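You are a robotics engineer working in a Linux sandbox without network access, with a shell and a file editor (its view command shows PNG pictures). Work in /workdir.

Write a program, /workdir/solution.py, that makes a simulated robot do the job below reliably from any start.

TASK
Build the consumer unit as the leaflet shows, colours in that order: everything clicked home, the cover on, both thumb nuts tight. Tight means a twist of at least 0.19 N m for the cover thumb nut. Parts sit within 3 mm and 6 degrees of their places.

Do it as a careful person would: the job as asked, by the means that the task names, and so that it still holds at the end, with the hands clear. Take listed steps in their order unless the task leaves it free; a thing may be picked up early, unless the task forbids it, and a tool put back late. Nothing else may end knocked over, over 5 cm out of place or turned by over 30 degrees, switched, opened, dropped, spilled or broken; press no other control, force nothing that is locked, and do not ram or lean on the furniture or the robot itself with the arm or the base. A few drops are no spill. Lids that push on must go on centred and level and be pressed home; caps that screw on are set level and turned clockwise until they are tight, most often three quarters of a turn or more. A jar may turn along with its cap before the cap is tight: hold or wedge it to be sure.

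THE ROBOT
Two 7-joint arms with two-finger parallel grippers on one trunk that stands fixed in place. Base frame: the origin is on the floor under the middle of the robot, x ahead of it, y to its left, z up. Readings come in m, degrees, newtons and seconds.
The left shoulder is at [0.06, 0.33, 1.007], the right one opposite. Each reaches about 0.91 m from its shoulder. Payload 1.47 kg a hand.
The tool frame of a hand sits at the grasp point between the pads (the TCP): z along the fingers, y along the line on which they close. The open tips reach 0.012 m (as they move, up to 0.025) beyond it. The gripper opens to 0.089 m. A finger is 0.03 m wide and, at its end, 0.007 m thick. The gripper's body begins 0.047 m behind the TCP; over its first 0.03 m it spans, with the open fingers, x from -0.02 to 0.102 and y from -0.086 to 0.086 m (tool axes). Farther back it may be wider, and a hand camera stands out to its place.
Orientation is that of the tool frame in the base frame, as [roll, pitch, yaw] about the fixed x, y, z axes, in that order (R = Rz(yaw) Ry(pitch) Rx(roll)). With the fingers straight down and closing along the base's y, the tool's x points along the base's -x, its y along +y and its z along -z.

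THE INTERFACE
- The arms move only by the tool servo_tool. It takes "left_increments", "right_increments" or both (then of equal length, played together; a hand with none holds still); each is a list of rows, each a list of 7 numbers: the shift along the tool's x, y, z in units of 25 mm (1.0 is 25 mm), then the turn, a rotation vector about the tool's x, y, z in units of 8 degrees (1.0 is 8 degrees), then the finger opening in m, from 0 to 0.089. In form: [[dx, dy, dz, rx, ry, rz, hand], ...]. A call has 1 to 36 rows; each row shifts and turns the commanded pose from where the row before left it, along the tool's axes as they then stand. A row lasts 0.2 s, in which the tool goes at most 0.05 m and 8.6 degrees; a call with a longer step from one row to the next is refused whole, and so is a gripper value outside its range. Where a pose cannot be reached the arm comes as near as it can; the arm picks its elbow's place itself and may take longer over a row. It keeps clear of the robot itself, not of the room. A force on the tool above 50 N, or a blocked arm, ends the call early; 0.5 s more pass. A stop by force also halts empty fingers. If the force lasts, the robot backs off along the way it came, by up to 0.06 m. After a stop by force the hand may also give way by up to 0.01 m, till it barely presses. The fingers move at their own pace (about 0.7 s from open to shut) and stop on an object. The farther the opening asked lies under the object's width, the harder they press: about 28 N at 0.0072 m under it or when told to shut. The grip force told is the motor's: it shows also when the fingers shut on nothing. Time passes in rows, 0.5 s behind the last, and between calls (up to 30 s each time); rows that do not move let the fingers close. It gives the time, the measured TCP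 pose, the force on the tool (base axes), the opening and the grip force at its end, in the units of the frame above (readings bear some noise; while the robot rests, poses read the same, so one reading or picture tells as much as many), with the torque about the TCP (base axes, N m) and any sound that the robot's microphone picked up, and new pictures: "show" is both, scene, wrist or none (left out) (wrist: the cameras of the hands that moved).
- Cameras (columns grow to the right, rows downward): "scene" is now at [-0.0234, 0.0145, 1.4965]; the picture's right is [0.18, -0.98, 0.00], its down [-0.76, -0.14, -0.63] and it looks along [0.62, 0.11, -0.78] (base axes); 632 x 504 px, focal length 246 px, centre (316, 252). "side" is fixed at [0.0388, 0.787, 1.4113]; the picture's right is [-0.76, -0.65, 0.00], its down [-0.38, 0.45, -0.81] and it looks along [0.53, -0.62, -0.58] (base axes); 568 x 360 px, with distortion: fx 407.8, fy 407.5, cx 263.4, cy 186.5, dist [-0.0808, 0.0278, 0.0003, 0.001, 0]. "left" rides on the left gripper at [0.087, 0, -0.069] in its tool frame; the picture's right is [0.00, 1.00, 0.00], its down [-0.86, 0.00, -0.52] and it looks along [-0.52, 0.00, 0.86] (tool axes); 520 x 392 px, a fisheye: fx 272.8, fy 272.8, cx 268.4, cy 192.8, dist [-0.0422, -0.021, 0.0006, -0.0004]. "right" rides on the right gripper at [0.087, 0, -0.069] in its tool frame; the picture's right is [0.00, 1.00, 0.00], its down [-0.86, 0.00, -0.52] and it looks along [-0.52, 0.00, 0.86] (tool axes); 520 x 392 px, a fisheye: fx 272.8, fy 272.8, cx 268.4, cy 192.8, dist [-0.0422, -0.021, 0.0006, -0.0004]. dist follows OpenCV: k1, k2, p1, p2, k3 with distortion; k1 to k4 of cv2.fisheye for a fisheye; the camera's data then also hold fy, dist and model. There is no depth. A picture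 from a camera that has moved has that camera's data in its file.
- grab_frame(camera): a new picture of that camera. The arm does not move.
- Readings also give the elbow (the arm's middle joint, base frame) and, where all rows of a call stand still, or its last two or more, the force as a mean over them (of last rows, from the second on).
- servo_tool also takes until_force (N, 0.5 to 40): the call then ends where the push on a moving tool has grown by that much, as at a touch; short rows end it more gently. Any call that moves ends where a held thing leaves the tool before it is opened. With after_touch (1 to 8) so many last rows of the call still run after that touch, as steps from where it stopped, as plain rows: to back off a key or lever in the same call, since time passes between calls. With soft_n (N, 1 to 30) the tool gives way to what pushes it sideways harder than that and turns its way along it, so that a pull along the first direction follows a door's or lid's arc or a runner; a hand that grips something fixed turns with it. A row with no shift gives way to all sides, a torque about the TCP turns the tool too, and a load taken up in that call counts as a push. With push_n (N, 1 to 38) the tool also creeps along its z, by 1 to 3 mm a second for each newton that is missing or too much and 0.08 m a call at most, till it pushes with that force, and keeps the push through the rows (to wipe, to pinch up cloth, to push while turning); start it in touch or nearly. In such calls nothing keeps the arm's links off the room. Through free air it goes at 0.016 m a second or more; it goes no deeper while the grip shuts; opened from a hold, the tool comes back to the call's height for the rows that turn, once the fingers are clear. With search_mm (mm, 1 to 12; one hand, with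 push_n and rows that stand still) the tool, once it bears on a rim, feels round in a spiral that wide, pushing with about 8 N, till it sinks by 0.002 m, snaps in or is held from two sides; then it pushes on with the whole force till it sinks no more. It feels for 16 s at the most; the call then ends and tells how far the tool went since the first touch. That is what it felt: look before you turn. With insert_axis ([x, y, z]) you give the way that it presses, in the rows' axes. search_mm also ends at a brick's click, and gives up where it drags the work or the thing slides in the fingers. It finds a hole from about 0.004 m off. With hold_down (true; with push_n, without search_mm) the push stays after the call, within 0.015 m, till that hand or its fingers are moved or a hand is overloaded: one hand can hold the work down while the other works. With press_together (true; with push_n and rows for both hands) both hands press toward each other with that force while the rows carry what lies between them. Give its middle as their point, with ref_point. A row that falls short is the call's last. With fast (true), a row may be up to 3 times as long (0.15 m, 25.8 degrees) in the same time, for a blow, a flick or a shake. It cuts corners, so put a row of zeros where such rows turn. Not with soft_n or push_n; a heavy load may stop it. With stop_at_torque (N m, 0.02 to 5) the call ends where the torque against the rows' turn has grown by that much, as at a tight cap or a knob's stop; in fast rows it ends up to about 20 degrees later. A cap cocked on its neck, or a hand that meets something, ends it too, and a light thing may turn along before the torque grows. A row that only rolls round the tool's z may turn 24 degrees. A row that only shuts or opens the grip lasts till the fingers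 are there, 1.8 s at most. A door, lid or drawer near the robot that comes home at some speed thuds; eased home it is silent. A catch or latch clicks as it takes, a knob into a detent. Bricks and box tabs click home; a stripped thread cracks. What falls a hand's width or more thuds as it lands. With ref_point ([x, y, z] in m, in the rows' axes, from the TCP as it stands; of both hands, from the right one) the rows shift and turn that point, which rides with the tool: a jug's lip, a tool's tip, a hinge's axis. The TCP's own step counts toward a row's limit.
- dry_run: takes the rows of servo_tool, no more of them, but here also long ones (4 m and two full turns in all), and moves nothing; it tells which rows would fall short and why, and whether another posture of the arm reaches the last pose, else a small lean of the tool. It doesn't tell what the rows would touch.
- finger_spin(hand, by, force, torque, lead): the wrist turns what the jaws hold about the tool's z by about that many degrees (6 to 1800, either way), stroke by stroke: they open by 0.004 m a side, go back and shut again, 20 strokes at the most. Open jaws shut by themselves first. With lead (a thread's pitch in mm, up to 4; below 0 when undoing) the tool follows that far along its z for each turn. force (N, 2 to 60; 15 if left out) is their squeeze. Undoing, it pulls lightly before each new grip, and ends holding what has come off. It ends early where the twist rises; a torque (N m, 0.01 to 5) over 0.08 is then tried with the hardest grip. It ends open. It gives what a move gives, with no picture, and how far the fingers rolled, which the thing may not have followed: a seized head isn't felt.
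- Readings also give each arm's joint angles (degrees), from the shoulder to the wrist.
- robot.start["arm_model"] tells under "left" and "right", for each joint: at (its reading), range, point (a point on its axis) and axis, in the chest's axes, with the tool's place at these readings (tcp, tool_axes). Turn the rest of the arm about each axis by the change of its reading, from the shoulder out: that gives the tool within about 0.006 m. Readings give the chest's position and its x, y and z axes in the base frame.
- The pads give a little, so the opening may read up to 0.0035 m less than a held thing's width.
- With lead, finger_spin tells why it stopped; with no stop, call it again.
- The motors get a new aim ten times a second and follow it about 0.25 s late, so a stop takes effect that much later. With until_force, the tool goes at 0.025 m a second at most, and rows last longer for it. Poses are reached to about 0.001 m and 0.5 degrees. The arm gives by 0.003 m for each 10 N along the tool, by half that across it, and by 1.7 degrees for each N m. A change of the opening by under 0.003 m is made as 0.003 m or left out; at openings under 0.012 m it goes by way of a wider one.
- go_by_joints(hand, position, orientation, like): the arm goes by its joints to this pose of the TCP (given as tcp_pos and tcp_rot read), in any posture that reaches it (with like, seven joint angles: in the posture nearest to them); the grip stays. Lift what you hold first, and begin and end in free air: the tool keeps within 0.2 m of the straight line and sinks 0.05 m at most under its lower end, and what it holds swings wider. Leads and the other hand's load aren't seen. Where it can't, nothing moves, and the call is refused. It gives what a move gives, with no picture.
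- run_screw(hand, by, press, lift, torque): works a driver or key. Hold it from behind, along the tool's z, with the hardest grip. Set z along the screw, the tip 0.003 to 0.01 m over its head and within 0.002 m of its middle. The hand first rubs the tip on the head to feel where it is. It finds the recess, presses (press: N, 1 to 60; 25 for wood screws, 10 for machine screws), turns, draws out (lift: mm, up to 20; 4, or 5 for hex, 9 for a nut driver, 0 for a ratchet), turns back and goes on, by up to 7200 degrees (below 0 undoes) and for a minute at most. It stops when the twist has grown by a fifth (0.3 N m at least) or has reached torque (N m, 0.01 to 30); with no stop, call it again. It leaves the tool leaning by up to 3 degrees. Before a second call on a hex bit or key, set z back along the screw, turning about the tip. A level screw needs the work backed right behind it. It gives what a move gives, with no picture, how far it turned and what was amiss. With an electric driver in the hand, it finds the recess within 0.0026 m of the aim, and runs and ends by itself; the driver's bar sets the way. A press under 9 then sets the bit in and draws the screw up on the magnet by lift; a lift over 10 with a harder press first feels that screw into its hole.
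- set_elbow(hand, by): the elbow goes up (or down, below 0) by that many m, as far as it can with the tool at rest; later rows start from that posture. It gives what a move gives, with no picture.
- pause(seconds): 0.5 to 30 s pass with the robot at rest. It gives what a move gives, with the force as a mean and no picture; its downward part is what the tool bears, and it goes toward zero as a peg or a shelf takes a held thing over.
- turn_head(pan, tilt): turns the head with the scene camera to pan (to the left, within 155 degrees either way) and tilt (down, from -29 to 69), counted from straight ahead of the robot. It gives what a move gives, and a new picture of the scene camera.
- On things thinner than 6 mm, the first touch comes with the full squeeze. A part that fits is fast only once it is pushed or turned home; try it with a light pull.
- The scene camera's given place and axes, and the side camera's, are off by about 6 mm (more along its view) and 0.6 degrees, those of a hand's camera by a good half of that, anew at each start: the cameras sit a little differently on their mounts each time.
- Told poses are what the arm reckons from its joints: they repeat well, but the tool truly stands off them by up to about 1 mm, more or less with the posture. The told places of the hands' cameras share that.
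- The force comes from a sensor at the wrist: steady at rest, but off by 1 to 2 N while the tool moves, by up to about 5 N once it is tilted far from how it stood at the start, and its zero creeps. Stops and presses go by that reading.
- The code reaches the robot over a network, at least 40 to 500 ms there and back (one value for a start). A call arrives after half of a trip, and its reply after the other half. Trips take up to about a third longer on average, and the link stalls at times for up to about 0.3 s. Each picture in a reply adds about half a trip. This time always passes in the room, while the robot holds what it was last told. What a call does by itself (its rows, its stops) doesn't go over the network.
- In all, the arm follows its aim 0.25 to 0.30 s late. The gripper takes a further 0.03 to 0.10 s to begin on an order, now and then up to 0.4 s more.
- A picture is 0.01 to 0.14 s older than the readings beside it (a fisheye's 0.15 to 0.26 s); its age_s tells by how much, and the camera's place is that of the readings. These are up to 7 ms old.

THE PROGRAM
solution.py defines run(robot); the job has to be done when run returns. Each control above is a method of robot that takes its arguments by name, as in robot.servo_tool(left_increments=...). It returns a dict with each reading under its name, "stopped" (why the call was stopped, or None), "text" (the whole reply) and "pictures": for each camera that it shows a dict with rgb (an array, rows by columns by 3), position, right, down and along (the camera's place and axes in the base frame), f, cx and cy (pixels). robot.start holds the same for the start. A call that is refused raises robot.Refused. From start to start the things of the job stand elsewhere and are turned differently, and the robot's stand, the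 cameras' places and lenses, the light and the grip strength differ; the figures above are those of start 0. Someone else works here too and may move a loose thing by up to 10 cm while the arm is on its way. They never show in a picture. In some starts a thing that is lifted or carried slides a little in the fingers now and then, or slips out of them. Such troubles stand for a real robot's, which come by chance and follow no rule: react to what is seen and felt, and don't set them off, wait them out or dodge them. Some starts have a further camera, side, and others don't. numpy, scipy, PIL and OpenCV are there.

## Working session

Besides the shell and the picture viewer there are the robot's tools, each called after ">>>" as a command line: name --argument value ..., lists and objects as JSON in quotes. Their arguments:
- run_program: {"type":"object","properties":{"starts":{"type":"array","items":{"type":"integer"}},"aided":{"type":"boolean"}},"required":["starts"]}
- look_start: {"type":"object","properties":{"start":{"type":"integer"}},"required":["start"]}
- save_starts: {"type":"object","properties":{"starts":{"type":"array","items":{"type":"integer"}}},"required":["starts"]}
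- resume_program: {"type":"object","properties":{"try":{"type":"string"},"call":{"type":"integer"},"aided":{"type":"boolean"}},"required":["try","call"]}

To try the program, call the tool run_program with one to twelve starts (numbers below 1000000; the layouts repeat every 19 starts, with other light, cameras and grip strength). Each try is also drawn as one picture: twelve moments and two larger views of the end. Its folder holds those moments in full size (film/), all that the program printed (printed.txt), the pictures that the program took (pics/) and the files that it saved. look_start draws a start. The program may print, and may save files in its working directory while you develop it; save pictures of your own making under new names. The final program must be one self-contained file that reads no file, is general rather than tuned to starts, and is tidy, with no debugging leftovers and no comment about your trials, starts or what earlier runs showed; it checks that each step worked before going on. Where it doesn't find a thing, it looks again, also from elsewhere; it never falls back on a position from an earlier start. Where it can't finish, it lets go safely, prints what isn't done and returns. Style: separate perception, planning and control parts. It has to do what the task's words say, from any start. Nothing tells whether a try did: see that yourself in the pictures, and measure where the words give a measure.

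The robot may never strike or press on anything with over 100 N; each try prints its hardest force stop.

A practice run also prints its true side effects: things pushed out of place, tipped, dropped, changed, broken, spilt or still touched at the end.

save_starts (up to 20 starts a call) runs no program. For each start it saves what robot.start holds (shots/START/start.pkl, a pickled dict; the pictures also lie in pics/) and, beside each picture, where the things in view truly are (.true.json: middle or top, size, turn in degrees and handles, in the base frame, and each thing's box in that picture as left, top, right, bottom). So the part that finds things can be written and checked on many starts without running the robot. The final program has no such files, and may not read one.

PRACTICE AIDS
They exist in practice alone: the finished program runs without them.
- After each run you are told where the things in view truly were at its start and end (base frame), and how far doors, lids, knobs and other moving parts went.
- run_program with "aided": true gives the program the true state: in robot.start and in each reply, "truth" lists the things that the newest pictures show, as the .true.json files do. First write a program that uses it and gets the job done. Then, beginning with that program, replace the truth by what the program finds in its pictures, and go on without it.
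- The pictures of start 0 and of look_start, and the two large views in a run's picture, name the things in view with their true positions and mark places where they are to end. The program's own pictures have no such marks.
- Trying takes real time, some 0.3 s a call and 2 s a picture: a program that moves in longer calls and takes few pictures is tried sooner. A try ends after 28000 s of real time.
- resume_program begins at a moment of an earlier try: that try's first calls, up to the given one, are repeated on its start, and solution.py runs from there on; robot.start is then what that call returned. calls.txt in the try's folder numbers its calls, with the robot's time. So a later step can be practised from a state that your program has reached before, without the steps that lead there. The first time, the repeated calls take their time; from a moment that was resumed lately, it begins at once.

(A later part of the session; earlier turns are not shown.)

```bash
cd /workdir && grep -A14 "thumb nut r" runs/024_start19/log.txt | grep -v "torque grew\|base #\|check #" | cut -c1-175 | head -48
```

```text
#638 t1228 thumb nut r0 [460. 388.] left w23 lean 0/0 roll -8/-52 FINAL tip [0.  0.  4.5] c3.8 cpu2.4
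   picked gap 25.0
   inhand [-3.   0.   5.6 -0.   3.5 -0. ] [ 0.4 58. ]  true [-2.6  3.9  1.6] 34
     feel 6 True [ 0.5  0.8 10.8] CLICK gap 23.0
     feel 6 True [ 0.3  1.7 11. ] CLICK gap 23.0
     feel 6 True [-1.3  0.1 11. ] CLICK gap 23.0
     feel 6 True [-0.8 -0.6 10.9] CLICK gap 23.0
     feel 6 True [-0.4 -2.2  9.5] CLICK gap 23.0
     feel 6 True [ 1.4 -0.2 10.8] CLICK gap 23.0
     feel 6 True [ 1.5  0.9 10.8] CLICK gap 23.0
   TROUBLE in lower_over the part does not go down to its place
     feel 5 False [-134.5 -166.9  -62.3] CLICK gap 23.0
     feel 3 True [-133.8 -166.4  -68.2] CLICK gap 23.0
--
#695 t1304 thumb nut r0 [451. 388.] left w23 lean 0/0 roll 7/-52 FINAL tip [2.2 0.  4.5] c3.8 cpu2.3
   picked gap 25.0
   inhand [-2.  -0.   0.9  0.   2.2 -0. ] [ 1. 64.] used true [-1.1  1.3 -0.3] 1
     feel 6 True [0.6 0.7 6.8] CLICK gap 25.0
     tighten True stroke 25 angle 14 gap 23.0 0.12 0.09 0.14 0.18 0.24 0.30
     force/gap 4/13 3/13 2/0 2/0 5/0 3/0 3/0 3/0 3/0 3/0 3/0 3/0 3/0 3/0 3/0 3/0 3/0 3/0 3/0 3/0 3/0 3/0 3/0 2/0 2/0 t1548
#814 t1550 thumb nut r0 [687. -52.] right w23 lean 30/30 roll 70/7 FINAL tip [ 8.6  0.  11.4] c11.1 cpu1.3
   picked gap 24.3
   inhand [-4.1 -0.1  2.2 -0.   1.4  0. ] [ 1. 58.] used true [-138.5  241.5  -25.8] 0
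     feel 6 True [-1.1 -1.   8. ] CLICK gap 23.7
     feel 6 True [ 0.3  0.3 12.8] CLICK gap 23.0
     feel 6 True [-1.2 -0.2 11. ] CLICK gap 23.0
     feel 6 True [-1.6 -1.   8.2] CLICK gap 23.0
     feel 6 True [-0.9 -1.3  8.4] CLICK gap 23.0
     feel 6 True [-0.7 -1.   8.2] CLICK gap 23.0
     feel 6 True [ 0.2  0.3 12.3] CLICK gap 23.0
   TROUBLE in lower_over the part does not go down to its place
     feel 5 False [ 63.3 -74.8 -58.6] CLICK gap 23.0
     feel 3 True [ 63.4 -74.8 -65.3] CLICK gap 23.0
--
#876 t1642 thumb nut r0 [689. -51.] right w23 lean 30/30 roll 84/7 FINAL tip [ 8.6  0.  11.4] c11.1 cpu1.2
   picked gap 25.0
   inhand [-3.9 -0.1  1.7 -0.   1.5  0. ] [ 1. 59.] used true [-138.9  241.4  -25.8] 0
     feel 6 True [-1.8 -0.7  8.9] CLICK gap 24.3
     feel 6 True [-1.5  0.9 12.6] CLICK gap 24.3
     feel 6 True [-1.7 -0.7  9.2] CLICK gap 24.3
     feel 6 True [-1.4 -0.9  9.2] CLICK gap 24.3
     feel 6 True [-1.  -0.9  9.3] CLICK gap 24.3
     feel 6 True [ 0.9 -1.4 10.4] CLICK gap 23.0
     feel 6 True [ 1.3  0.2 13.7] CLICK gap 23.0
   TROUBLE in lower_over the part does not go down to its place
     feel 5 False [ 62.8 -73.1 -59.3] CLICK gap 23.0
     feel 3 True [ 62.6 -72.9 -63.5] CLICK gap 23.0
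--
```

```bash
cd /workdir && wc -l src/*.py && cat src/a_geometry.py src/b_parts.py
```

```text
  183 src/a_geometry.py
  202 src/b_parts.py
  287 src/c_vision.py
  165 src/d_search.py
  149 src/e_scene.py
  226 src/f_planning.py
  261 src/g_grasps.py
  243 src/h_control.py
  224 src/i_job.py
 1940 total
"""Assembles a consumer unit with a two-armed robot.

The file has five parts: geometry and part models, perception, planning, control, and the job itself.
Lengths are in millimetres, angles in degrees and poses are 4 x 4 matrices in the robot's base frame.
"""
import contextlib
import itertools
import re
from dataclasses import dataclass
from functools import lru_cache

import cv2
import numpy as np
from scipy.spatial.transform import Rotation

# ======================================================================================================
# Geometry
# ======================================================================================================

X, Y, Z = np.eye(3)


def shift(x=0.0, y=0.0, z=0.0):
    pose = np.eye(4)
    pose[:3, 3] = x, y, z
    return pose


def turn(axis, degrees=1.0):
    pose = np.eye(4)
    pose[:3, :3] = Rotation.from_rotvec(np.asarray(axis, float) * degrees, degrees=True).as_matrix()
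    return pose


def nudge(values):
    """The pose given by a shift (first three values) and a rotation vector (last three)."""
    return shift(*values[:3]) @ turn(values[3:])


def pose_from(position, axes):
    """A pose from a position and nearly orthogonal axes (columns)."""
    u, _, vt = np.linalg.svd(axes)
    pose = shift(*position)
    pose[:3, :3] = u @ vt
    return pose


def invert(pose):
    return np.linalg.inv(pose)


def carry(pose, points):
    """Points given in the frame of a pose, in the frame that the pose is given in."""
    return points @ np.swapaxes(pose[..., :3, :3], -1, -2) + pose[..., None, :3, 3]


def unit(vectors):
    return vectors / (np.linalg.norm(vectors, axis=-1, keepdims=True) + 1e-12)


def rotation_vector(pose):
    return Rotation.from_matrix(pose[..., :3, :3]).as_rotvec(degrees=True)


def apart(a, b):
    """Distance and angle between two poses."""
    between = invert(a) @ b
    return np.linalg.norm(between[:3, 3]), np.linalg.norm(rotation_vector(between))


def raised(pose, height):
    return shift(z=height) @ pose


def spun(pose, degrees):
    """A pose turned about the vertical through its own origin."""
    return shift(*pose[:3, 3]) @ turn(Z, degrees) @ shift(*-pose[:3, 3]) @ pose


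def grid(*axes):
    return np.stack(np.meshgrid(*axes, indexing='ij'), -1).reshape(-1, len(axes))


class Solid:
    """A convex solid of one colour between two parallel polygons with matching corners."""

    def __init__(self, lower, upper, colour):
        self.lower, self.upper, self.colour = np.array(lower, float), np.array(upper, float), colour
        self.corners = np.vstack([self.lower, self.upper])
        self.centre = self.corners.mean(0)
        self.radius = np.linalg.norm(self.corners - self.centre, axis=1).max()
        rim = np.roll(self.lower, -1, 0) - self.lower
        cap = np.cross(rim[0], rim[1])
        normals = unit(np.vstack([np.cross(rim, self.upper - self.lower), cap, cap]))
        anchors = np.vstack([self.lower, self.lower[0], self.upper[0]])
        self.normals = normals * np.sign(((anchors - self.centre) * normals).sum(1))[:, None]
        self.offsets = (self.normals * anchors).sum(1)

    def moved(self, pose):
        return Solid(carry(pose, self.lower), carry(pose, self.upper), self.colour)

    def edges(self):
        pairs = [(ring, np.roll(ring, -1, 0)) for ring in (self.lower, self.upper)] + [(self.lower, self.upper)]
        return [edge for starts, ends in pairs for edge in zip(starts, ends)]

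    def contains(self, points, margin=0.0):
        return (points @ self.normals.T < self.offsets + margin).all(-1)

    def cast(self, origins, rays):
        """Distance along each ray to the solid (infinite where it misses) and the normal there."""
        speed = self.normals @ rays.T
        speed[np.abs(speed) < 1e-9] = 1e-9
        reach = (self.offsets[:, None] - self.normals @ np.atleast_2d(origins).T) / speed
        entering = np.where(speed < 0, reach, -np.inf)
        entry, leave = entering.max(0), np.where(speed > 0, reach, np.inf).min(0)
        return np.where((entry < leave) & (entry > 0), entry, np.inf), self.normals[entering.argmax(0)]


def box(xs, ys, zs, colour):
    """A box from its three ranges; a single number stands for the range from minus that to plus that."""
    (x0, x1), (y0, y1) = ((-r, r) if np.isscalar(r) else r for r in (xs, ys))
    return Solid(*([(x0, y0, z), (x1, y0, z), (x1, y1, z), (x0, y1, z)] for z in zs), colour)


def drum(radii, zs, colour, at=(0, 0)):
    """An upright cylinder, or a cone's frustum if two radii are given."""
    angles = np.arange(16) * np.pi / 8
    circle = np.c_[np.cos(angles), np.sin(angles)] * 1.013
    rings = [np.c_[circle * r + at, np.full(16, z)] for r, z in zip(np.broadcast_to(radii, 2), zs)]
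    return Solid(*rings, colour)


def frame_of(outer, inner, zs, colour):
    """Four boxes round a rectangular opening; both rectangles are given as (x0, x1, y0, y1)."""
    (x0, x1, y0, y1), (u0, u1, v0, v1) = outer, inner
    return [box((x0, x1), (y0, v0), zs, colour), box((x0, x1), (v1, y1), zs, colour),
            box((x0, u0), (y0, y1), zs, colour), box((u1, x1), (y0, y1), zs, colour)]


class Shape:
    """A union of solids."""

    def __init__(self, solids):
        self.solids = solids
        self.corners = np.vstack([solid.corners for solid in solids])
        self.centre = (self.corners.min(0) + self.corners.max(0)) / 2
        self.radius = np.linalg.norm(self.corners - self.centre, axis=1).max()

    @lru_cache(maxsize=None)
    def edge_samples(self, spacing):
        """Points on the edges and the edges' directions there."""
        points, directions = [], []
        for start, end in (edge for solid in self.solids for edge in solid.edges()):
            length = np.linalg.norm(end - start)
            if length > 0.8:
                count = max(1, round(length / spacing))
                points.append(start + np.outer((np.arange(count) + 0.5) / count, end - start))
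                directions.append(np.tile((end - start) / length, (count, 1)))
        return np.vstack(points), np.vstack(directions)

    def contains(self, points, margin=0.0):
        return np.any([solid.contains(points, margin) for solid in self.solids], 0)

    def cast(self, origin, rays):
        """Distance, colour and normal of the first surface on each ray from one origin."""
        depth, colour, normal = np.full(len(rays), np.inf), np.zeros(len(rays), int), np.zeros((len(rays), 3))
        near = rays_towards(self, origin, rays)
        near_rays = rays[near]
        for solid in self.solids if len(near) else ():
            aimed = near[rays_towards(solid, origin, near_rays)]
            distance, facing = solid.cast(origin, rays[aimed])
            first = distance < depth[aimed] - 1e-6
            hit = aimed[first]
            depth[hit], colour[hit], normal[hit] = distance[first], solid.colour, facing[first]
        return depth, colour, normal


def rays_towards(body, origin, rays):
    """Indices of the rays that meet a body's bounding sphere."""
    offset = body.centre - origin
    beyond = offset @ offset - body.radius ** 2
    return np.flatnonzero(rays @ offset > np.sqrt(beyond)) if beyond > 0 else np.arange(len(rays))


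# ======================================================================================================
# Part models. Each has its origin in the middle of its underside. Seen from the robot, the fitted unit
# has x to the right and y away.
# ======================================================================================================

(TABLE, WHITE, GREY, DARK, BLACK, SHADOW, RED, ORANGE, BRASS, YELLOW, LIME, GREEN, BLUE, PURPLE,
 COPPER, SCREWS, NAVY, OLIVE) = range(18)

WAY_PITCH, RAIL_Y, FLOOR_Z, COVER_TOP = 18.0, -12.0, 7.6, 68.5
GROMMET_Z, BAR_Z, MODULE_Z, COVER_Z, BLANK_Z = 0.8, 7.6, 14.5, 26.4, 60.5
SHOULDER_Z, NOSE_Z, NOSE_Y = 49.5, 67.5, 22.4
GROMMET_HOLES = (-30.0, -75.0), (40.0, -75.0)
NEUTRAL_SEAT, EARTH_SEAT = (-78.0, 62.0), (28.0, 62.0)
STUDS = (-120.0, -72.0), (120.0, 66.0)
STUD_TOP = 78.5


def base_shape():
    solids = [box(145, 95, (0, FLOOR_Z), WHITE), *frame_of((-145, 145, -95, 95), (-142, 142, -92, 92), (0, 26), WHITE),
              box(117.3, (-29.5, 5.5), (FLOOR_Z, 18.5), GREY), box(115, (-20.8, -11.2), (18.5, 19), COPPER)]
    for side in (-1, 1):
        solids += [box(sorted((117.3 * side, 123.8 * side)), (-32, 8), (FLOOR_Z, 31), GREY),
                   box(sorted((145 * side, 163 * side)), 14, (0, 3), GREY)]
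    for x, y in (NEUTRAL_SEAT, EARTH_SEAT):
        solids += frame_of((x - 43, x + 43, y - 10.4, y + 10.4), (x - 40.2, x + 40.2, y - 7.5, y + 7.5),
                           (FLOOR_Z, 13), WHITE)
    for stud in STUDS:
        solids += [drum(6, (FLOOR_Z, 65.5), WHITE, stud), drum(2, (65.5, STUD_TOP), BRASS, stud)]
    return Shape(solids + [drum(9.6, (FLOOR_Z, FLOOR_Z + 0.1), SHADOW, hole) for hole in GROMMET_HOLES])


def cover_shape():
    outline = (-145, 145, -95, 95)
    return Shape(frame_of(outline, (-117.3, 117.3, -34.7, 11.2), (39, 42), WHITE)
                 + frame_of(outline, (-142, 142, -92, 92), (0, 42), WHITE)
                 + [drum(3, (42, 42.1), SHADOW, stud) for stud in STUDS])


def module_shape(width, colour, toggle):
    half = width / 2
    solids = [box(half, 41, (5.5, SHOULDER_Z), WHITE), box(half, (17.7, 41), (0, SHOULDER_Z), WHITE),
              box(half, (-41, -17.7), (0, SHOULDER_Z), WHITE), box(half - 0.3, NOSE_Y, (SHOULDER_Z, NOSE_Z), colour),
              box(half - 1.3, (8.3, 18.3), (NOSE_Z, NOSE_Z + 0.1), WHITE)]
    if toggle:
        return Shape(solids + [box(half - 2.8, (-14.5, -7.5), (NOSE_Z, 77), BLACK)])
    return Shape(solids + [box(6, (-14.5, -7.5), (NOSE_Z, NOSE_Z + 0.1), GREEN)])


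def bar_shape(colour, shaded):
    return Shape([box(40, 7, (0, 13.9), colour), box(40, 7, (13.9, 14), shaded),
                  box(37, 4.2, (14, 22.4), BRASS), box(37, 4.2, (22.4, 22.5), SCREWS)])


def grommet_shape():
    return Shape([drum(9.3, (0, 7), BLACK), drum(13.4, (7, 15.5), BLACK), drum((13.4, 7), (15.5, 22), BLACK)])


def nut_shape():
    return Shape([drum(7, (0, 4), BRASS), drum(11.8, (4, 14), BRASS), drum(2.4, (14, 14.1), SHADOW)])


def blank_shape():
    return Shape([box(8.5, 22.2, (0, 8), GREY), box(8.6, 25.7, (8, 10), GREY), box(6.75, 13.5, (10, 19.8), GREY)])


def leaflet_shape():
    """The leaflet's stand, a leaning board on a floor flap, with the origin in the middle of its front edge."""
    ends = [[(x, 0, 0), (x, 4, 0), (x, 145, 265), (x, 141, 265)] for x in (-210, 210)]
    return Shape([Solid(*ends, WHITE), box(210, (0, 195), (0, 2), WHITE)])


def finger_reach(opening):
    """How far the fingertips reach beyond the grasp point; the fingers swing on 55 mm links."""
    return np.sqrt(55 ** 2 - (opening / 2 - 8) ** 2) - 29.1


@lru_cache(maxsize=64)
def finger_shape(opening, margin=0.0):
    """Both fingers with their links, in the tool frame."""
    tip, half, solids = finger_reach(opening), opening / 2, []
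    for side in (-1, 1):
        def across(inner, outer):
            return sorted((side * (inner - margin), side * (outer + margin)))
        solids += [box(15 + margin, across(half, half + 7), (tip - 14 - margin, tip + margin), BLACK),
                   box(16 + margin, across(half, half + 12.5), (tip - 42, tip - 14 + margin), BLACK)]
        rings = [[(x * (17 + margin), y, z) for x, y in zip((-1, 1, 1, -1), np.repeat(across(half, half + out), 2))]
                 for z, out in ((tip - 53, 49), (tip - 36, 16))]
        solids += [Solid(*rings, BLACK), box(17 + margin, across(min(half, 20), half + 49), (-70, tip - 53), BLACK)]
    return Shape(solids)


@dataclass(eq=False)
class Hold:
    """Two opposite faces that the pads can take, given as the box between them and the axis across them."""
    axis: int
    low: tuple
    high: tuple
    final: bool = False     # whether the part may be fitted by it
    cost: float = 0.0


@dataclass(eq=False)
class Fitting:
    """How a part goes to its place, in heights above that place."""
    entry: float            # where it is still free
    mouth: float            # where a light push leaves it at the most if it has found the way in
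    sidestep: float = 0.0   # how far it keeps from its neighbour on its way down to the entry


@dataclass(eq=False)
class Kind:
    """What is known of a sort of part beforehand."""
    name: str
    shape: Shape
    holds: tuple = ()
    fitting: Fitting = None
    symmetry: int = 360     # the turn about its own z that leaves it the same; 0 if it is round
    tilts: tuple = ()       # the turns from upright into the other ways in which it can lie

    def __post_init__(self):
        self.rests = []
        for tilt in (np.eye(4), *self.tilts):
            x, y, _ = carry(tilt, self.shape.centre)[0] * (tilt[2, 2] < 0.5)
            self.rests.append(shift(-x, -y, -carry(tilt, self.shape.corners)[:, 2].min()) @ tilt)


@dataclass(eq=False)
class Thing:
    """A part, or the leaflet, and where it is believed to be."""
    kind: Kind
    pose: np.ndarray = None
    fitted: bool = False

    def cast(self, origin, rays):
        local = invert(self.pose)
        return self.kind.shape.cast(local[:3, :3] @ origin + local[:3, 3], rays @ local[:3, :3].T)

    @property
    def centre(self):
        return carry(self.pose, self.kind.shape.centre)[0]

    @property
    def rest(self):
        """The index of the rest of its kind that it lies in."""
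        return int(np.argmax([rest[2, :3] @ self.pose[2, :3] for rest in self.kind.rests]))


def module_kind(name, width, colour, toggle=True):
    half = width / 2
    holds = (Hold(1, (-half, -NOSE_Y, SHOULDER_Z), (half, NOSE_Y, NOSE_Z), final=True),
             Hold(1, (-half, -41, 15), (half, 41, SHOULDER_Z), cost=0.3),
             Hold(0, (-half, -22, 30), (half, 22, NOSE_Z), cost=0.3),
             Hold(2, (-half, 24, 0), (half, 41, SHOULDER_Z), cost=1.5),
             Hold(2, (-half, -41, 0), (half, -24, SHOULDER_Z), cost=1.5))
    return Kind(name, module_shape(width, colour, toggle), holds, Fitting(15, 6.0, 2.5), tilts=(turn(Y, 90), turn(Y, -90)))


def bar_kind(name, *colours):
    holds = (Hold(1, (-22, -7, 0), (22, 7, 14), final=True),
             Hold(0, (-40, -7, 0), (40, 7, 14), final=True, cost=0.5),
             Hold(2, (-22, -4.5, 0), (22, 4.5, 24)))
    return Kind(name, bar_shape(*colours), holds, Fitting(11, 4.4), 180, (turn(X, 90),))


BASE = Kind('base', base_shape())
LEAFLET = Kind('leaflet', leaflet_shape())
COVER = Kind('cover', cover_shape(), (Hold(0, (117.3, -28, 12), (145, 8, 42), final=True),
                                      Hold(0, (-145, -28, 12), (-117.3, 8, 42)),
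                                      Hold(1, (-16, -95, 12), (16, -34.7, 42))), Fitting(21, 3.0))
MAIN_SWITCH = module_kind('main switch', 35.3, RED)
SURGE = module_kind('surge module', 17.6, ORANGE, toggle=False)
EARTH_LEAKAGE = module_kind('earth leakage module', 35.3, DARK)
PURPLE_BREAKER = module_kind('purple breaker', 17.6, PURPLE)
BLUE_BREAKER = module_kind('blue breaker', 17.6, BLUE)
YELLOW_BREAKER = module_kind('yellow breaker', 17.6, YELLOW)
GREEN_BREAKER = module_kind('green breaker', 17.6, GREEN)
NEUTRAL_BAR = bar_kind('neutral bar', BLUE, NAVY)
EARTH_BAR = bar_kind('earth bar', LIME, OLIVE)
GROMMET = Kind('cable grommet', grommet_shape(), (Hold(1, (-6, -13.4, 7), (6, 13.4, 15.5), final=True),), Fitting(12, 5.9), 0)
NUT = Kind('thumb nut', nut_shape(), (Hold(1, (-6, -11.6, 4), (6, 11.6, 14), final=True),), Fitting(14, 7.5), 0)
BLANK = Kind('blanking plate', blank_shape(), (Hold(1, (-6.75, -13.5, 10), (6.75, 13.5, 19.8), final=True),
                                               Hold(0, (-8.6, -20, 0), (8.6, 20, 10), cost=0.3),
                                               Hold(1, (-8.6, -25.7, 6), (8.6, 25.7, 10), cost=1.0)),
             Fitting(12, 7.0, 1.0), 180)
MODULES = (MAIN_SWITCH, SURGE, EARTH_LEAKAGE, PURPLE_BREAKER, BLUE_BREAKER, YELLOW_BREAKER, GREEN_BREAKER)


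def way(number, height):
    return shift(WAY_PITCH * (number - 7), RAIL_Y, height)


# The leaflet's steps in their order: each part and its place in the frame of the base.
BUILD = (*((GROMMET, shift(*hole, GROMMET_Z)) for hole in GROMMET_HOLES),
         (NEUTRAL_BAR, shift(*NEUTRAL_SEAT, BAR_Z)), (EARTH_BAR, shift(*EARTH_SEAT, BAR_Z)),
         (MAIN_SWITCH, way(1.5, MODULE_Z)), (SURGE, way(3, MODULE_Z)), (EARTH_LEAKAGE, way(4.5, MODULE_Z)),
         (PURPLE_BREAKER, way(6, MODULE_Z)), (PURPLE_BREAKER, way(7, MODULE_Z)), (BLUE_BREAKER, way(8, MODULE_Z)),
         (YELLOW_BREAKER, way(9, MODULE_Z)), (GREEN_BREAKER, way(10, MODULE_Z)), (GREEN_BREAKER, way(11, MODULE_Z)),
         (COVER, shift(z=COVER_Z)),
         *((NUT, shift(*stud, COVER_TOP)) for stud in STUDS),
         (BLANK, way(12, BLANK_Z)), (BLANK, way(13, BLANK_Z)))
```

```bash
cd /workdir && cat src/c_vision.py src/d_search.py
```

```text
# ======================================================================================================
# Perception: pictures, colours, and fitting models to them
# ======================================================================================================

CAMERA_ON_TOOL = pose_from([87, 0, -69], np.array([[0, 1, 0], [-0.8561, 0, -0.5168], [-0.5168, 0, 0.8561]]).T)

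# For each colour: log(red / green), log(blue / green), their spread along and across that direction,
# and its brightness as a share of white: the least on a side face, the least on a top face, the most.
PALETTE = np.array([
    [0.20, -0.19, 0.065, 0.030, 0.22, 0.22, 0.80],    # table
    [0.01, -0.01, 0.040, 0.030, 0.30, 0.62, 1.50],    # white
    [-0.02, 0.04, 0.030, 0.025, 0.25, 0.45, 0.95],    # grey
    [-0.01, 0.05, 0.045, 0.040, 0.08, 0.22, 0.46],    # dark
    [-0.01, 0.03, 0.045, 0.040, 0.00, 0.00, 0.32],    # black
    [0.10, -0.08, 0.090, 0.060, 0.00, 0.00, 0.27],    # shadow
    [0.88, -0.05, 0.200, 0.080, 0.20, 0.45, 1.20],    # red
    [0.46, -0.75, 0.150, 0.070, 0.35, 0.65, 1.40],    # orange
    [0.19, -0.61, 0.100, 0.045, 0.30, 0.55, 1.40],    # brass
    [0.15, -0.97, 0.170, 0.045, 0.35, 0.55, 1.40],    # yellow
    [-0.45, -0.65, 0.140, 0.065, 0.12, 0.55, 1.20],   # lime
    [-0.54, -0.44, 0.150, 0.060, 0.20, 0.35, 0.85],   # green
    [-0.37, 0.51, 0.130, 0.065, 0.18, 0.45, 1.20],    # blue
    [0.32, 0.56, 0.140, 0.055, 0.20, 0.40, 1.10],     # purple
    [0.50, -0.40, 0.110, 0.045, 0.45, 0.50, 1.30],    # copper
    [0.11, -0.27, 0.170, 0.030, 0.30, 0.52, 1.30],    # steel screws in brass
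    [-0.16, 0.35, 0.120, 0.055, 0.10, 0.15, 0.70],    # navy: blue in the shade
    [-0.22, -0.48, 0.130, 0.070, 0.12, 0.25, 0.70],   # olive: lime in the shade
], np.float32)


def colour_features(rgb):
    """Chroma and brightness of white-balanced pixels."""
    logs = np.log(rgb + 0.06)
    return logs[..., 0] - logs[..., 1], logs[..., 2] - logs[..., 1], rgb.max(-1)


def likeness(features, colour, on_top=False):
    """How well pixels go with a colour (one, or one for each pixel), from 0 to 1."""
    red, blue, brightness = features
    mid_red, mid_blue, along, across, side_low, top_low, high = np.moveaxis(PALETTE[colour], -1, 0)
    low = top_low if on_top else side_low
    hue = np.arctan2(mid_blue, mid_red)
    red, blue = red - mid_red, blue - mid_blue
    misfit = (((red * np.cos(hue) + blue * np.sin(hue)) / along) ** 2
              + ((blue * np.cos(hue) - red * np.sin(hue)) / across) ** 2
              + ((brightness - np.clip(brightness, low, high)) / 0.05) ** 2)
    return 1 / (1 + (misfit / 5) ** 2)


def unlike(first, second):
    """Whether two colours can be told apart."""
    def typical(colour):
        return PALETTE[colour, 0], PALETTE[colour, 1], PALETTE[colour, 5:].mean(-1)
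    return np.maximum(likeness(typical(first), second), likeness(typical(second), first)) < 0.4


def white_of(rgb):
    """The mean of a picture's brightest neutral pixels that are not burnt out."""
    pixels = rgb[::3, ::3].reshape(-1, 3).astype(np.float32)
    pixels = pixels[pixels.max(1) < 250]
    darkest = pixels.min(1)
    low, high = np.percentile(darkest, [95, 99])
    return pixels[(darkest >= low) & (darkest <= high)].mean(0)


def sample(image, pixels):
    """An image's values at pixel positions of any array shape."""
    flat = np.nan_to_num(pixels.reshape(-1, 2)).astype(np.float32)
    padded = np.resize(flat, (-(-len(flat) // 1024), 1024, 2)) if len(flat) else np.zeros((1, 1, 2), np.float32)
    values = cv2.remap(image, padded, None, cv2.INTER_LINEAR)
    return values.reshape(-1, *image.shape[2:])[:len(flat)].reshape(pixels.shape[:-1] + image.shape[2:])


class Camera:
    """A hand's fisheye camera: its lens, the error of its mount and its colour cast."""

    def __init__(self, pictures):
        first = pictures[0]
        self.focus, self.middle = np.array([first['f'], first['fy']]), np.array([first['cx'], first['cy']])
        angles = np.linspace(0, 1.3, 1301)
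        self.lens = angles, angles * (1 + sum(k * angles ** (2 * i + 2) for i, k in enumerate(first['dist'])))
        self.mount = np.eye(4)
        cast = np.median([white / white.mean() for white in (white_of(p['rgb']) for p in pictures)], 0)
        self.cast = cast.astype(np.float32)
        rows, columns = np.indices(first['rgb'].shape[:2])
        self.field = ((np.hypot(columns - self.middle[0], rows - self.middle[1]) < 252)
                      & (rows > 2) & (rows < 335) & (columns > 2) & (columns < columns.max() - 2))

    def pixels(self, points):
        radius = np.hypot(points[..., 0], points[..., 1]) + 1e-9
        scale = np.interp(np.arctan2(radius, points[..., 2]), *self.lens, right=9) / radius
        return points[..., :2] * scale[..., None] * self.focus + self.middle

    def rays(self, pixels):
        flat = (pixels - self.middle) / self.focus
        radius = np.hypot(flat[..., 0], flat[..., 1]) + 1e-9
        angle = np.interp(radius, *self.lens[::-1])
        return np.concatenate([flat * (np.sin(angle) / radius)[..., None], np.cos(angle)[..., None]], -1)


class View:
    """One picture of a hand's camera, taken with the fingers at some opening."""

    def __init__(self, camera, picture, opening):
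        self.camera = camera
        axes = np.array([picture['right'], picture['down'], picture['along']]).T
        self.told = pose_from(np.array(picture['position']) * 1000, axes)
        self.tool = self.told @ invert(CAMERA_ON_TOOL)
        rgb = cv2.GaussianBlur(picture['rgb'].astype(np.float32), (0, 0), 0.6) / camera.cast
        darkest = rgb.min(-1)[camera.field]
        red, blue, _ = colour_features(rgb[camera.field] / 200)
        brown = rgb[camera.field][(red > 0.1) & (blue < -0.08), 1]
        table_white = 1.9 * np.median(brown) if len(brown) > 5000 else 0
        self.rgb = rgb / np.float32(max(np.percentile(darkest, 97), table_white))
        self.clear = self.clear_of_fingers(max(0, round(opening)))

    def clear_of_fingers(self, opening):
        """The mask of the pixels that show the room."""
        eye = invert(self.tool) @ self.pose
        height, width = self.camera.field.shape
        pixels = grid(np.arange(0, height, 2.0), np.arange(0, width, 2.0))[:, ::-1] + 0.5
        depth = finger_shape(opening, 1.0).cast(eye[:3, 3], self.camera.rays(pixels) @ eye[:3, :3].T)[0]
        free = np.isinf(depth).reshape(-(-height // 2), -1).repeat(2, 0).repeat(2, 1)[:height, :width]
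        return (free & self.camera.field).astype(np.float32)

    @property
    def pose(self):
        return self.told @ self.camera.mount

    @property
    def eye(self):
        return self.pose[:3, 3]

    def pixels(self, points):
        pose = self.pose
        return self.camera.pixels((points - pose[:3, 3]) @ pose[:3, :3])

    def rays(self, pixels):
        return self.camera.rays(pixels) @ self.pose[:3, :3].T

    def shows(self, pixels):
        return sample(self.clear, pixels) > 0.99

    def features(self, pixels):
        return colour_features(sample(self.rgb, pixels))

    def render(self, things, pixels):
        """Distance, colour, normal and index of the thing that each pixel should show; -1 for the table."""
        rays, eye = self.rays(pixels), self.eye
        depth, colour = np.full(len(rays), np.inf), np.full(len(rays), TABLE)
        normal, owner = np.zeros((len(rays), 3)), np.full(len(rays), -1)
        for index, thing in enumerate(things):
            distance, seen, facing = thing.cast(eye, rays)
            first = distance < depth
            depth[first], colour[first], normal[first], owner[first] = distance[first], seen[first], facing[first], index
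        return depth, colour, normal, owner


class Contour:
    """The edges of a thing that a view should show, with the colours expected on their two sides."""

    def __init__(self, view, thing, others):
        self.view = view
        points, directions = thing.kind.shape.edge_samples(max(1.5, thing.kind.shape.radius / 35))
        self.points, self.directions = points, directions
        pixels, normals, stretch = self.project(thing.pose)
        usable = view.shows(pixels + 2 * normals) & view.shows(pixels - 2 * normals) & (stretch > 0.3)
        points, directions, pixels, normals = (a[usable] for a in (points, directions, pixels, normals))
        sides = np.concatenate([pixels - 0.35 * normals, pixels + 0.35 * normals])
        depth, colour, facing, owner = (a.reshape(2, len(points), *a.shape[1:])
                                        for a in view.render([thing, *others], sides))
        distance = np.linalg.norm(carry(thing.pose, points) - view.eye, axis=1)
        touching = (owner == 0) & (np.abs(depth - distance) < 2)
        in_front = (depth < distance - 2).any(0)
        creased = (colour[0] != colour[1]) | ((facing[0] * facing[1]).sum(1) < 0.7) | ~touching.all(0)
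        keep = touching.any(0) & ~in_front & creased
        self.points, self.directions, self.colours = points[keep], directions[keep], colour[:, keep]
        wide = np.concatenate([pixels[keep] - 1.8 * normals[keep], pixels[keep] + 1.8 * normals[keep]])
        broad = (view.render([thing, *others], wide)[1].reshape(2, -1) == self.colours).all(0)
        self.contrasting = broad & unlike(*self.colours)

    def project(self, pose):
        """Pixels of the edge points, the edges' normals there, and how little the edges are foreshortened."""
        world = carry(pose, self.points)
        pixels = self.view.pixels(world)
        step = self.view.pixels(world + 0.1 * self.directions @ pose[:3, :3].T) - pixels
        scale = 10 * np.linalg.norm(world - self.view.eye, axis=1) / self.view.camera.focus[0]
        return pixels, unit(step)[:, ::-1] * [-1, 1], np.linalg.norm(step, axis=1) * scale

    def by_colour(self, pixels, normals, reach):
        """Offsets along the normals at which the expected change of colour is seen, and its strength."""
        steps = np.arange(-reach - 2, reach + 2.01, 0.5)
        line = pixels[:, None] + steps[:, None] * normals[:, None]
        features = self.view.features(line)
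        lead = likeness(features, self.colours[0][:, None]) - likeness(features, self.colours[1][:, None])
        total = np.cumsum(np.pad(lead * self.view.shows(line), ((0, 0), (1, 0))), 1)
        change = ((total[:, 4:-5] - total[:, :-9]) - (total[:, 9:] - total[:, 5:-4])) / 8
        best = (change * (1 - 0.3 * (steps[4:-4] / reach) ** 2)).argmax(1)
        return steps[4:-4][best], np.maximum(change[np.arange(len(best)), best], 0) * self.contrasting

    def by_gradient(self, pixels, normals, reach):
        """Offsets along the normals at which the picture has an edge, and its strength."""
        steps = np.arange(-reach - 1, reach + 1.01, 0.5)
        line = pixels[:, None] + steps[:, None] * normals[:, None]
        along = normals[:, None, ::-1] * [1, -1]
        profile = sum(sample(self.view.rgb, line + k * along) for k in (-1, 0, 1)) / 3
        slope = np.linalg.norm(profile[:, 2:] - profile[:, :-2], axis=2)
        before, middle, after = slope[:, :-2], slope[:, 1:-1], slope[:, 2:]
        peaks = ((middle >= before) & (middle > after)) * middle * np.exp(-(steps[2:-2] / reach) ** 2)
        rows, best = np.arange(len(pixels)), peaks.argmax(1)
        low, top, high = before[rows, best], middle[rows, best], after[rows, best]
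        offsets = steps[2:-2][best] + np.clip(0.25 * (low - high) / (low - 2 * top + high - 1e-9), -0.5, 0.5)
        return offsets, np.clip((top - 0.025) / 0.12, 0, 1) * (peaks[rows, best] > 0)

    def support(self, pose):
        """For each edge point between unlike colours, whether the picture shows that edge there."""
        pixels, normals, _ = self.project(pose)
        return (self.by_colour(pixels, normals, 1.5)[1] > 0.2)[self.contrasting]


COARSE = ((Contour.by_colour, 10), (Contour.by_colour, 6), (Contour.by_colour, 4))
FINE = ((Contour.by_colour, 3), (Contour.by_gradient, 2), (Contour.by_gradient, 1.5))


def fit(thing, views, others, apply, spread, stages):
    """Adjusts some values till the thing's edges lie on those of the pictures, and returns the contours.

    apply(values) moves the thing (or the cameras); spread tells how far from zero each value may well be.
    """
    values, stiffness = np.zeros(len(spread)), 1 / np.square(spread)
    for number, (measure, reach) in enumerate(stages):
        apply(values)
        if number % 2 == 0:
            contours = [c for c in (Contour(view, thing, others) for view in views) if len(c.points)]
        if not contours:
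            return []
        projected = [contour.project(thing.pose)[:2] for contour in contours]
        offsets, weights = map(np.concatenate, zip(*(measure(c, *p, reach) for c, p in zip(contours, projected))))
        pixels, normals = map(np.concatenate, zip(*projected))

        def travel(trial):
            apply(trial)
            moved = np.concatenate([c.view.pixels(carry(thing.pose, c.points)) for c in contours])
            return ((moved - pixels) * normals).sum(1)

        slopes = np.stack([travel(values + 0.01 * step) / 0.01 for step in np.eye(len(values))], 1)
        change = np.zeros(len(values))
        for tolerance in (1.0, 0.5, 0.3, 0.25):
            robust = weights / (1 + ((offsets - slopes @ change) / (tolerance * reach)) ** 2)
            change = np.linalg.solve((slopes.T * robust) @ slopes + np.diag(stiffness),
                                     (slopes.T * robust) @ offsets - stiffness * values)
        values = values + change
    apply(values)
    return contours


def support(contours, pose):
    """The share of a thing's expected edges that the pictures show, and their number."""
    seen = np.concatenate([contour.support(pose) for contour in contours] + [np.zeros(0, bool)])
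    return seen.sum() / max(len(seen), 1), len(seen)


def agreement(views, rivals, others):
    """How well each of two poses of a thing explains the colours of those pixels in which they differ."""
    total, count = np.zeros(2), 20
    for view in views:
        pixels = grid(*(np.arange(0.0, size, 2) for size in view.clear.shape))[:, ::-1]
        pixels = pixels[view.shows(pixels) & np.isfinite(rivals[0].cast(view.eye, view.rays(pixels))[0])]
        colours = np.array([view.render([rival, *others], pixels)[1] for rival in rivals])
        differ = colours[0] != colours[1]
        total += likeness(view.features(pixels[differ]), colours[:, differ]).sum(1)
        count += differ.sum()
    return total / count


def fit_standing(thing, views, others, stages, spread=(10, 10, 10)):
    """Fits a thing's place and turn at its present height; returns its support."""
    start, middle = thing.pose, thing.centre
    spins_freely = not thing.kind.symmetry and thing.rest == 0

    def apply(values):
        thing.pose = shift(*middle) @ shift(*values[:2]) @ turn(Z, values[2]) @ shift(*-middle) @ start

    contours = fit(thing, views, others, apply, [*spread[:2], 1e-3 if spins_freely else spread[2]], stages)
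    return support(contours, thing.pose)


# ======================================================================================================
# Perception: finding things
# ======================================================================================================

WORK_AREA = np.array([[330.0, -680.0], [1010.0, 720.0]])


@lru_cache(maxsize=None)
def template(kind, rest):
    """What a kind looks like from above: layers of (height, colour, points), and points round its foot."""
    shape = Shape([solid.moved(kind.rests[rest]) for solid in kind.shape.solids])
    spacing, gap = max(1.5, shape.radius / 40), max(4.0, shape.radius / 12)
    low, high = shape.corners.min(0) - 2 * gap, shape.corners.max(0) + 2 * gap
    xs, ys = (np.arange(low[i], high[i], spacing) for i in (0, 1))
    spots, sky = grid(xs, ys), 1e5 * Z
    rays = unit(np.c_[spots, np.zeros(len(spots))] - sky)
    depth, colour, _ = shape.cast(sky, rays)
    covered = np.isfinite(depth)
    height = (sky + rays * np.where(covered, depth, 0)[:, None])[:, 2]
    band = np.round(height / max(5, shape.radius / 10))
    layers = []
    for key in np.unique(np.c_[band, colour][covered], axis=0):
        members = covered & (band == key[0]) & (colour == key[1])
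        if members.sum() > 5 and height[members].mean() < 100:
            layers.append((height[members].mean(), int(key[1]), spots[members]))
    outside = cv2.distanceTransform((~covered).reshape(len(xs), -1).astype(np.uint8), cv2.DIST_L2, 3) * spacing
    return layers, spots[(outside.ravel() > gap) & (outside.ravel() < 2 * gap)]


def best_views(views, point, count):
    """The views that show a point most plainly."""
    def merit(view):
        offset = view.eye - point
        around = point + np.array([[0, 0, 0], [25, 0, 0], [-25, 0, 0], [0, 25, 0], [0, -25, 0]])
        return view.shows(view.pixels(around)).mean() * offset[2] / np.linalg.norm(offset) ** 2.5
    return [view for view in sorted(views, key=merit, reverse=True)[:count] if merit(view) > 0]


class Search:
    """Looks in some views for things that those known so far do not explain."""

    def __init__(self, views, known, level):
        self.views, self.known, self.level = views, [], level
        self.depth, self.explained = {}, {}
        for view in views:
            self.depth[view] = np.full(view.clear[::2, ::2].shape, 1e4, np.float32)
            self.explained[view] = likeness(colour_features(view.rgb), TABLE).astype(np.float32)
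        for thing in known:
            self.add(thing)

    def add(self, thing):
        self.known.append(thing)
        for view in self.views:
            depth = self.depth[view]
            pixels = grid(*map(np.arange, depth.shape))[:, ::-1] * 2 + 0.5
            distance = thing.cast(view.eye, view.rays(pixels))[0].reshape(depth.shape)
            np.minimum(depth, distance, out=depth, casting='unsafe')
            grown = cv2.dilate(np.isfinite(distance).astype(np.uint8), np.ones((3, 3), np.uint8))
            covered = cv2.resize(grown, view.clear.shape[::-1], interpolation=cv2.INTER_NEAREST) > 0
            features = colour_features(view.rgb[covered])
            colours = {solid.colour for solid in thing.kind.shape.solids}
            fits = np.max([likeness(features, colour) for colour in colours], 0)
            self.explained[view][covered] = np.maximum(self.explained[view][covered], fits)

    def looks(self, views, points):
        """For each view: the pixels of some points, and how plainly it shows them (zero if hidden)."""
        for view in views:
            offset, pixels = view.eye - points, view.pixels(points)
            distance = np.linalg.norm(offset, axis=1)
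            plain = view.shows(pixels) & (distance < sample(self.depth[view], (pixels - 0.5) / 2) + 4)
            yield view, pixels, plain * (np.maximum(offset[:, 2], 0) / distance) ** 3 * (300 / distance) ** 2

    def evidence(self, views, points, colour):
        """How much better a colour at each point explains the views than what is known, from -1 to 1."""
        total, weight = np.zeros(len(points)), np.full(len(points), 0.1)
        for view, pixels, plain in self.looks(views, points):
            seen = plain > 0
            gain = likeness(view.features(pixels[seen]), colour, True) - sample(self.explained[view], pixels[seen])
            total[seen] += plain[seen] * gain
            weight += plain
        return total / weight

    def vacancy(self, views, points):
        """How surely some view sees past each point, from 0 to 1; a half where none shows it."""
        best, seen = np.zeros(len(points)), np.zeros(len(points), bool)
        for view, pixels, plain in self.looks(views, points):
            best = np.maximum(best, (plain > 0) * sample(self.explained[view], pixels))
            seen |= plain > 0
        return np.where(seen, best, 0.5)

    def lattice(self, area, step):
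        xs, ys = (np.arange(area[0][i], area[1][i], step) for i in (0, 1))
        return grid(xs, ys), (len(xs), len(ys))

    def table_outline(self):
        """The corners of the convex region that has the table's colour."""
        spots, size = self.lattice(WORK_AREA + [[-60, -150], [0, 150]], 4)
        total, weight = np.zeros(len(spots)), np.full(len(spots), 1e-3)
        for view, pixels, plain in self.looks(self.views, np.c_[spots, np.full(len(spots), self.level)]):
            total += plain * likeness(view.features(pixels), TABLE)
            weight += plain
        brown = (total / weight > 0.6).reshape(size).astype(np.uint8)
        brown = cv2.morphologyEx(brown, cv2.MORPH_OPEN, np.ones((9, 9), np.uint8))
        _, labels, stats, _ = cv2.connectedComponentsWithStats(brown)
        large = (stats[labels, cv2.CC_STAT_AREA] > 1500) & (brown > 0)
        return cv2.convexHull(spots[large.ravel()].astype(np.float32))[:, 0]

    def seeds(self, kind, rest, area, count):
        """Places where a kind's telling colour shows up unexplained at the right height."""
        height, colour, _ = max(template(kind, rest)[0], key=lambda layer: (layer[1] not in (WHITE, SCREWS), len(layer[2])))
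        spots, size = self.lattice(area, 4)
        points = np.c_[spots, np.full(len(spots), self.level + height)]
        gain = np.maximum(self.evidence(self.views, points, colour), 0).reshape(size)
        spot = cv2.GaussianBlur(gain, (0, 0), 1.3) - 1.2 * cv2.GaussianBlur(gain, (0, 0), 8)
        peaks = np.flatnonzero((spot == cv2.dilate(spot, np.ones((11, 11)))) & (spot > 0.08))
        peaks = peaks[np.argsort(-spot.flat[peaks])[:count]]
        return [(spot.flat[peak], spots[peak]) for peak in peaks]

    def match(self, kind, rest, area, views):
        """The best pose of a kind in one of its rests with its middle in an area, and the score of that."""
        layers, foot = template(kind, rest)
        step = max(2.0, kind.shape.radius / 25)
        half = int(np.linalg.norm(foot, axis=1).max() / step) + 1
        spots, size = self.lattice(area + np.array([[-half * step], [half * step]]), step)
        shares = np.sqrt([len(points) for _, _, points in layers])
        terms = [(self.evidence(views, np.c_[spots, np.full(len(spots), self.level + height)], colour), points, share)
                 for (height, colour, points), share in zip(layers, shares / shares.sum())]
        terms.append((self.vacancy(views, np.c_[spots, np.full(len(spots), self.level)]) - 1, foot, 0.6))
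        best = (-np.inf, None)
        for yaw in np.arange(0, 360 if rest else kind.symmetry or 1, 80 / half):
            score, turned = 0, turn(Z, yaw)[:2, :2]
            for values, points, share in terms:
                kernel = np.zeros((2 * half + 1,) * 2, np.float32)
                np.add.at(kernel, tuple(np.round(points @ turned.T / step + half).astype(int).T), share / len(points))
                score = score + cv2.matchTemplate(values.reshape(size).astype(np.float32), kernel, cv2.TM_CCORR)
            if score.max() > best[0]:
                place = area[0] + step * np.array(np.unravel_index(score.argmax(), score.shape))
                best = score.max(), shift(*place, self.level) @ turn(Z, yaw) @ kind.rests[rest]
        return best

    def find_large(self, kind, area=WORK_AREA):
        """The likeliest pose of a large thing anywhere in an area, and its score."""
        return self.match(kind, 0, area, self.views)

    def find_small(self, kind, area=WORK_AREA):
        """The likeliest pose of a small part in an area that the edges bear out, and its score."""
        candidates = []
        seeds = [(strength, rest, spot) for rest in range(len(kind.rests))
                 for strength, spot in self.seeds(kind, rest, area, 5)]
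        for strength, rest, spot in sorted(seeds, key=lambda seed: -seed[0]):
            if candidates and max(c[0] for c in candidates) > 0.6 and strength < 0.6 * max(s[0] for s in seeds):
                break
            views = best_views(self.views, np.append(spot, self.level + 20), 5)
            slack = 0.6 * kind.shape.radius
            candidates.append((*self.match(kind, rest, np.array([spot - slack, spot + slack]), views), views))
        best = (0, None)
        for score, pose, views in sorted(candidates, key=lambda c: -c[0])[:4]:
            if score > max(best[0], 0.1):
                thing = Thing(kind, pose)
                share, count = fit_standing(thing, views[:4], self.known, COARSE[2:] * 2 + FINE)
                if count > 10 and score * share > best[0]:
                    best = score * share, thing.pose
        return best
```

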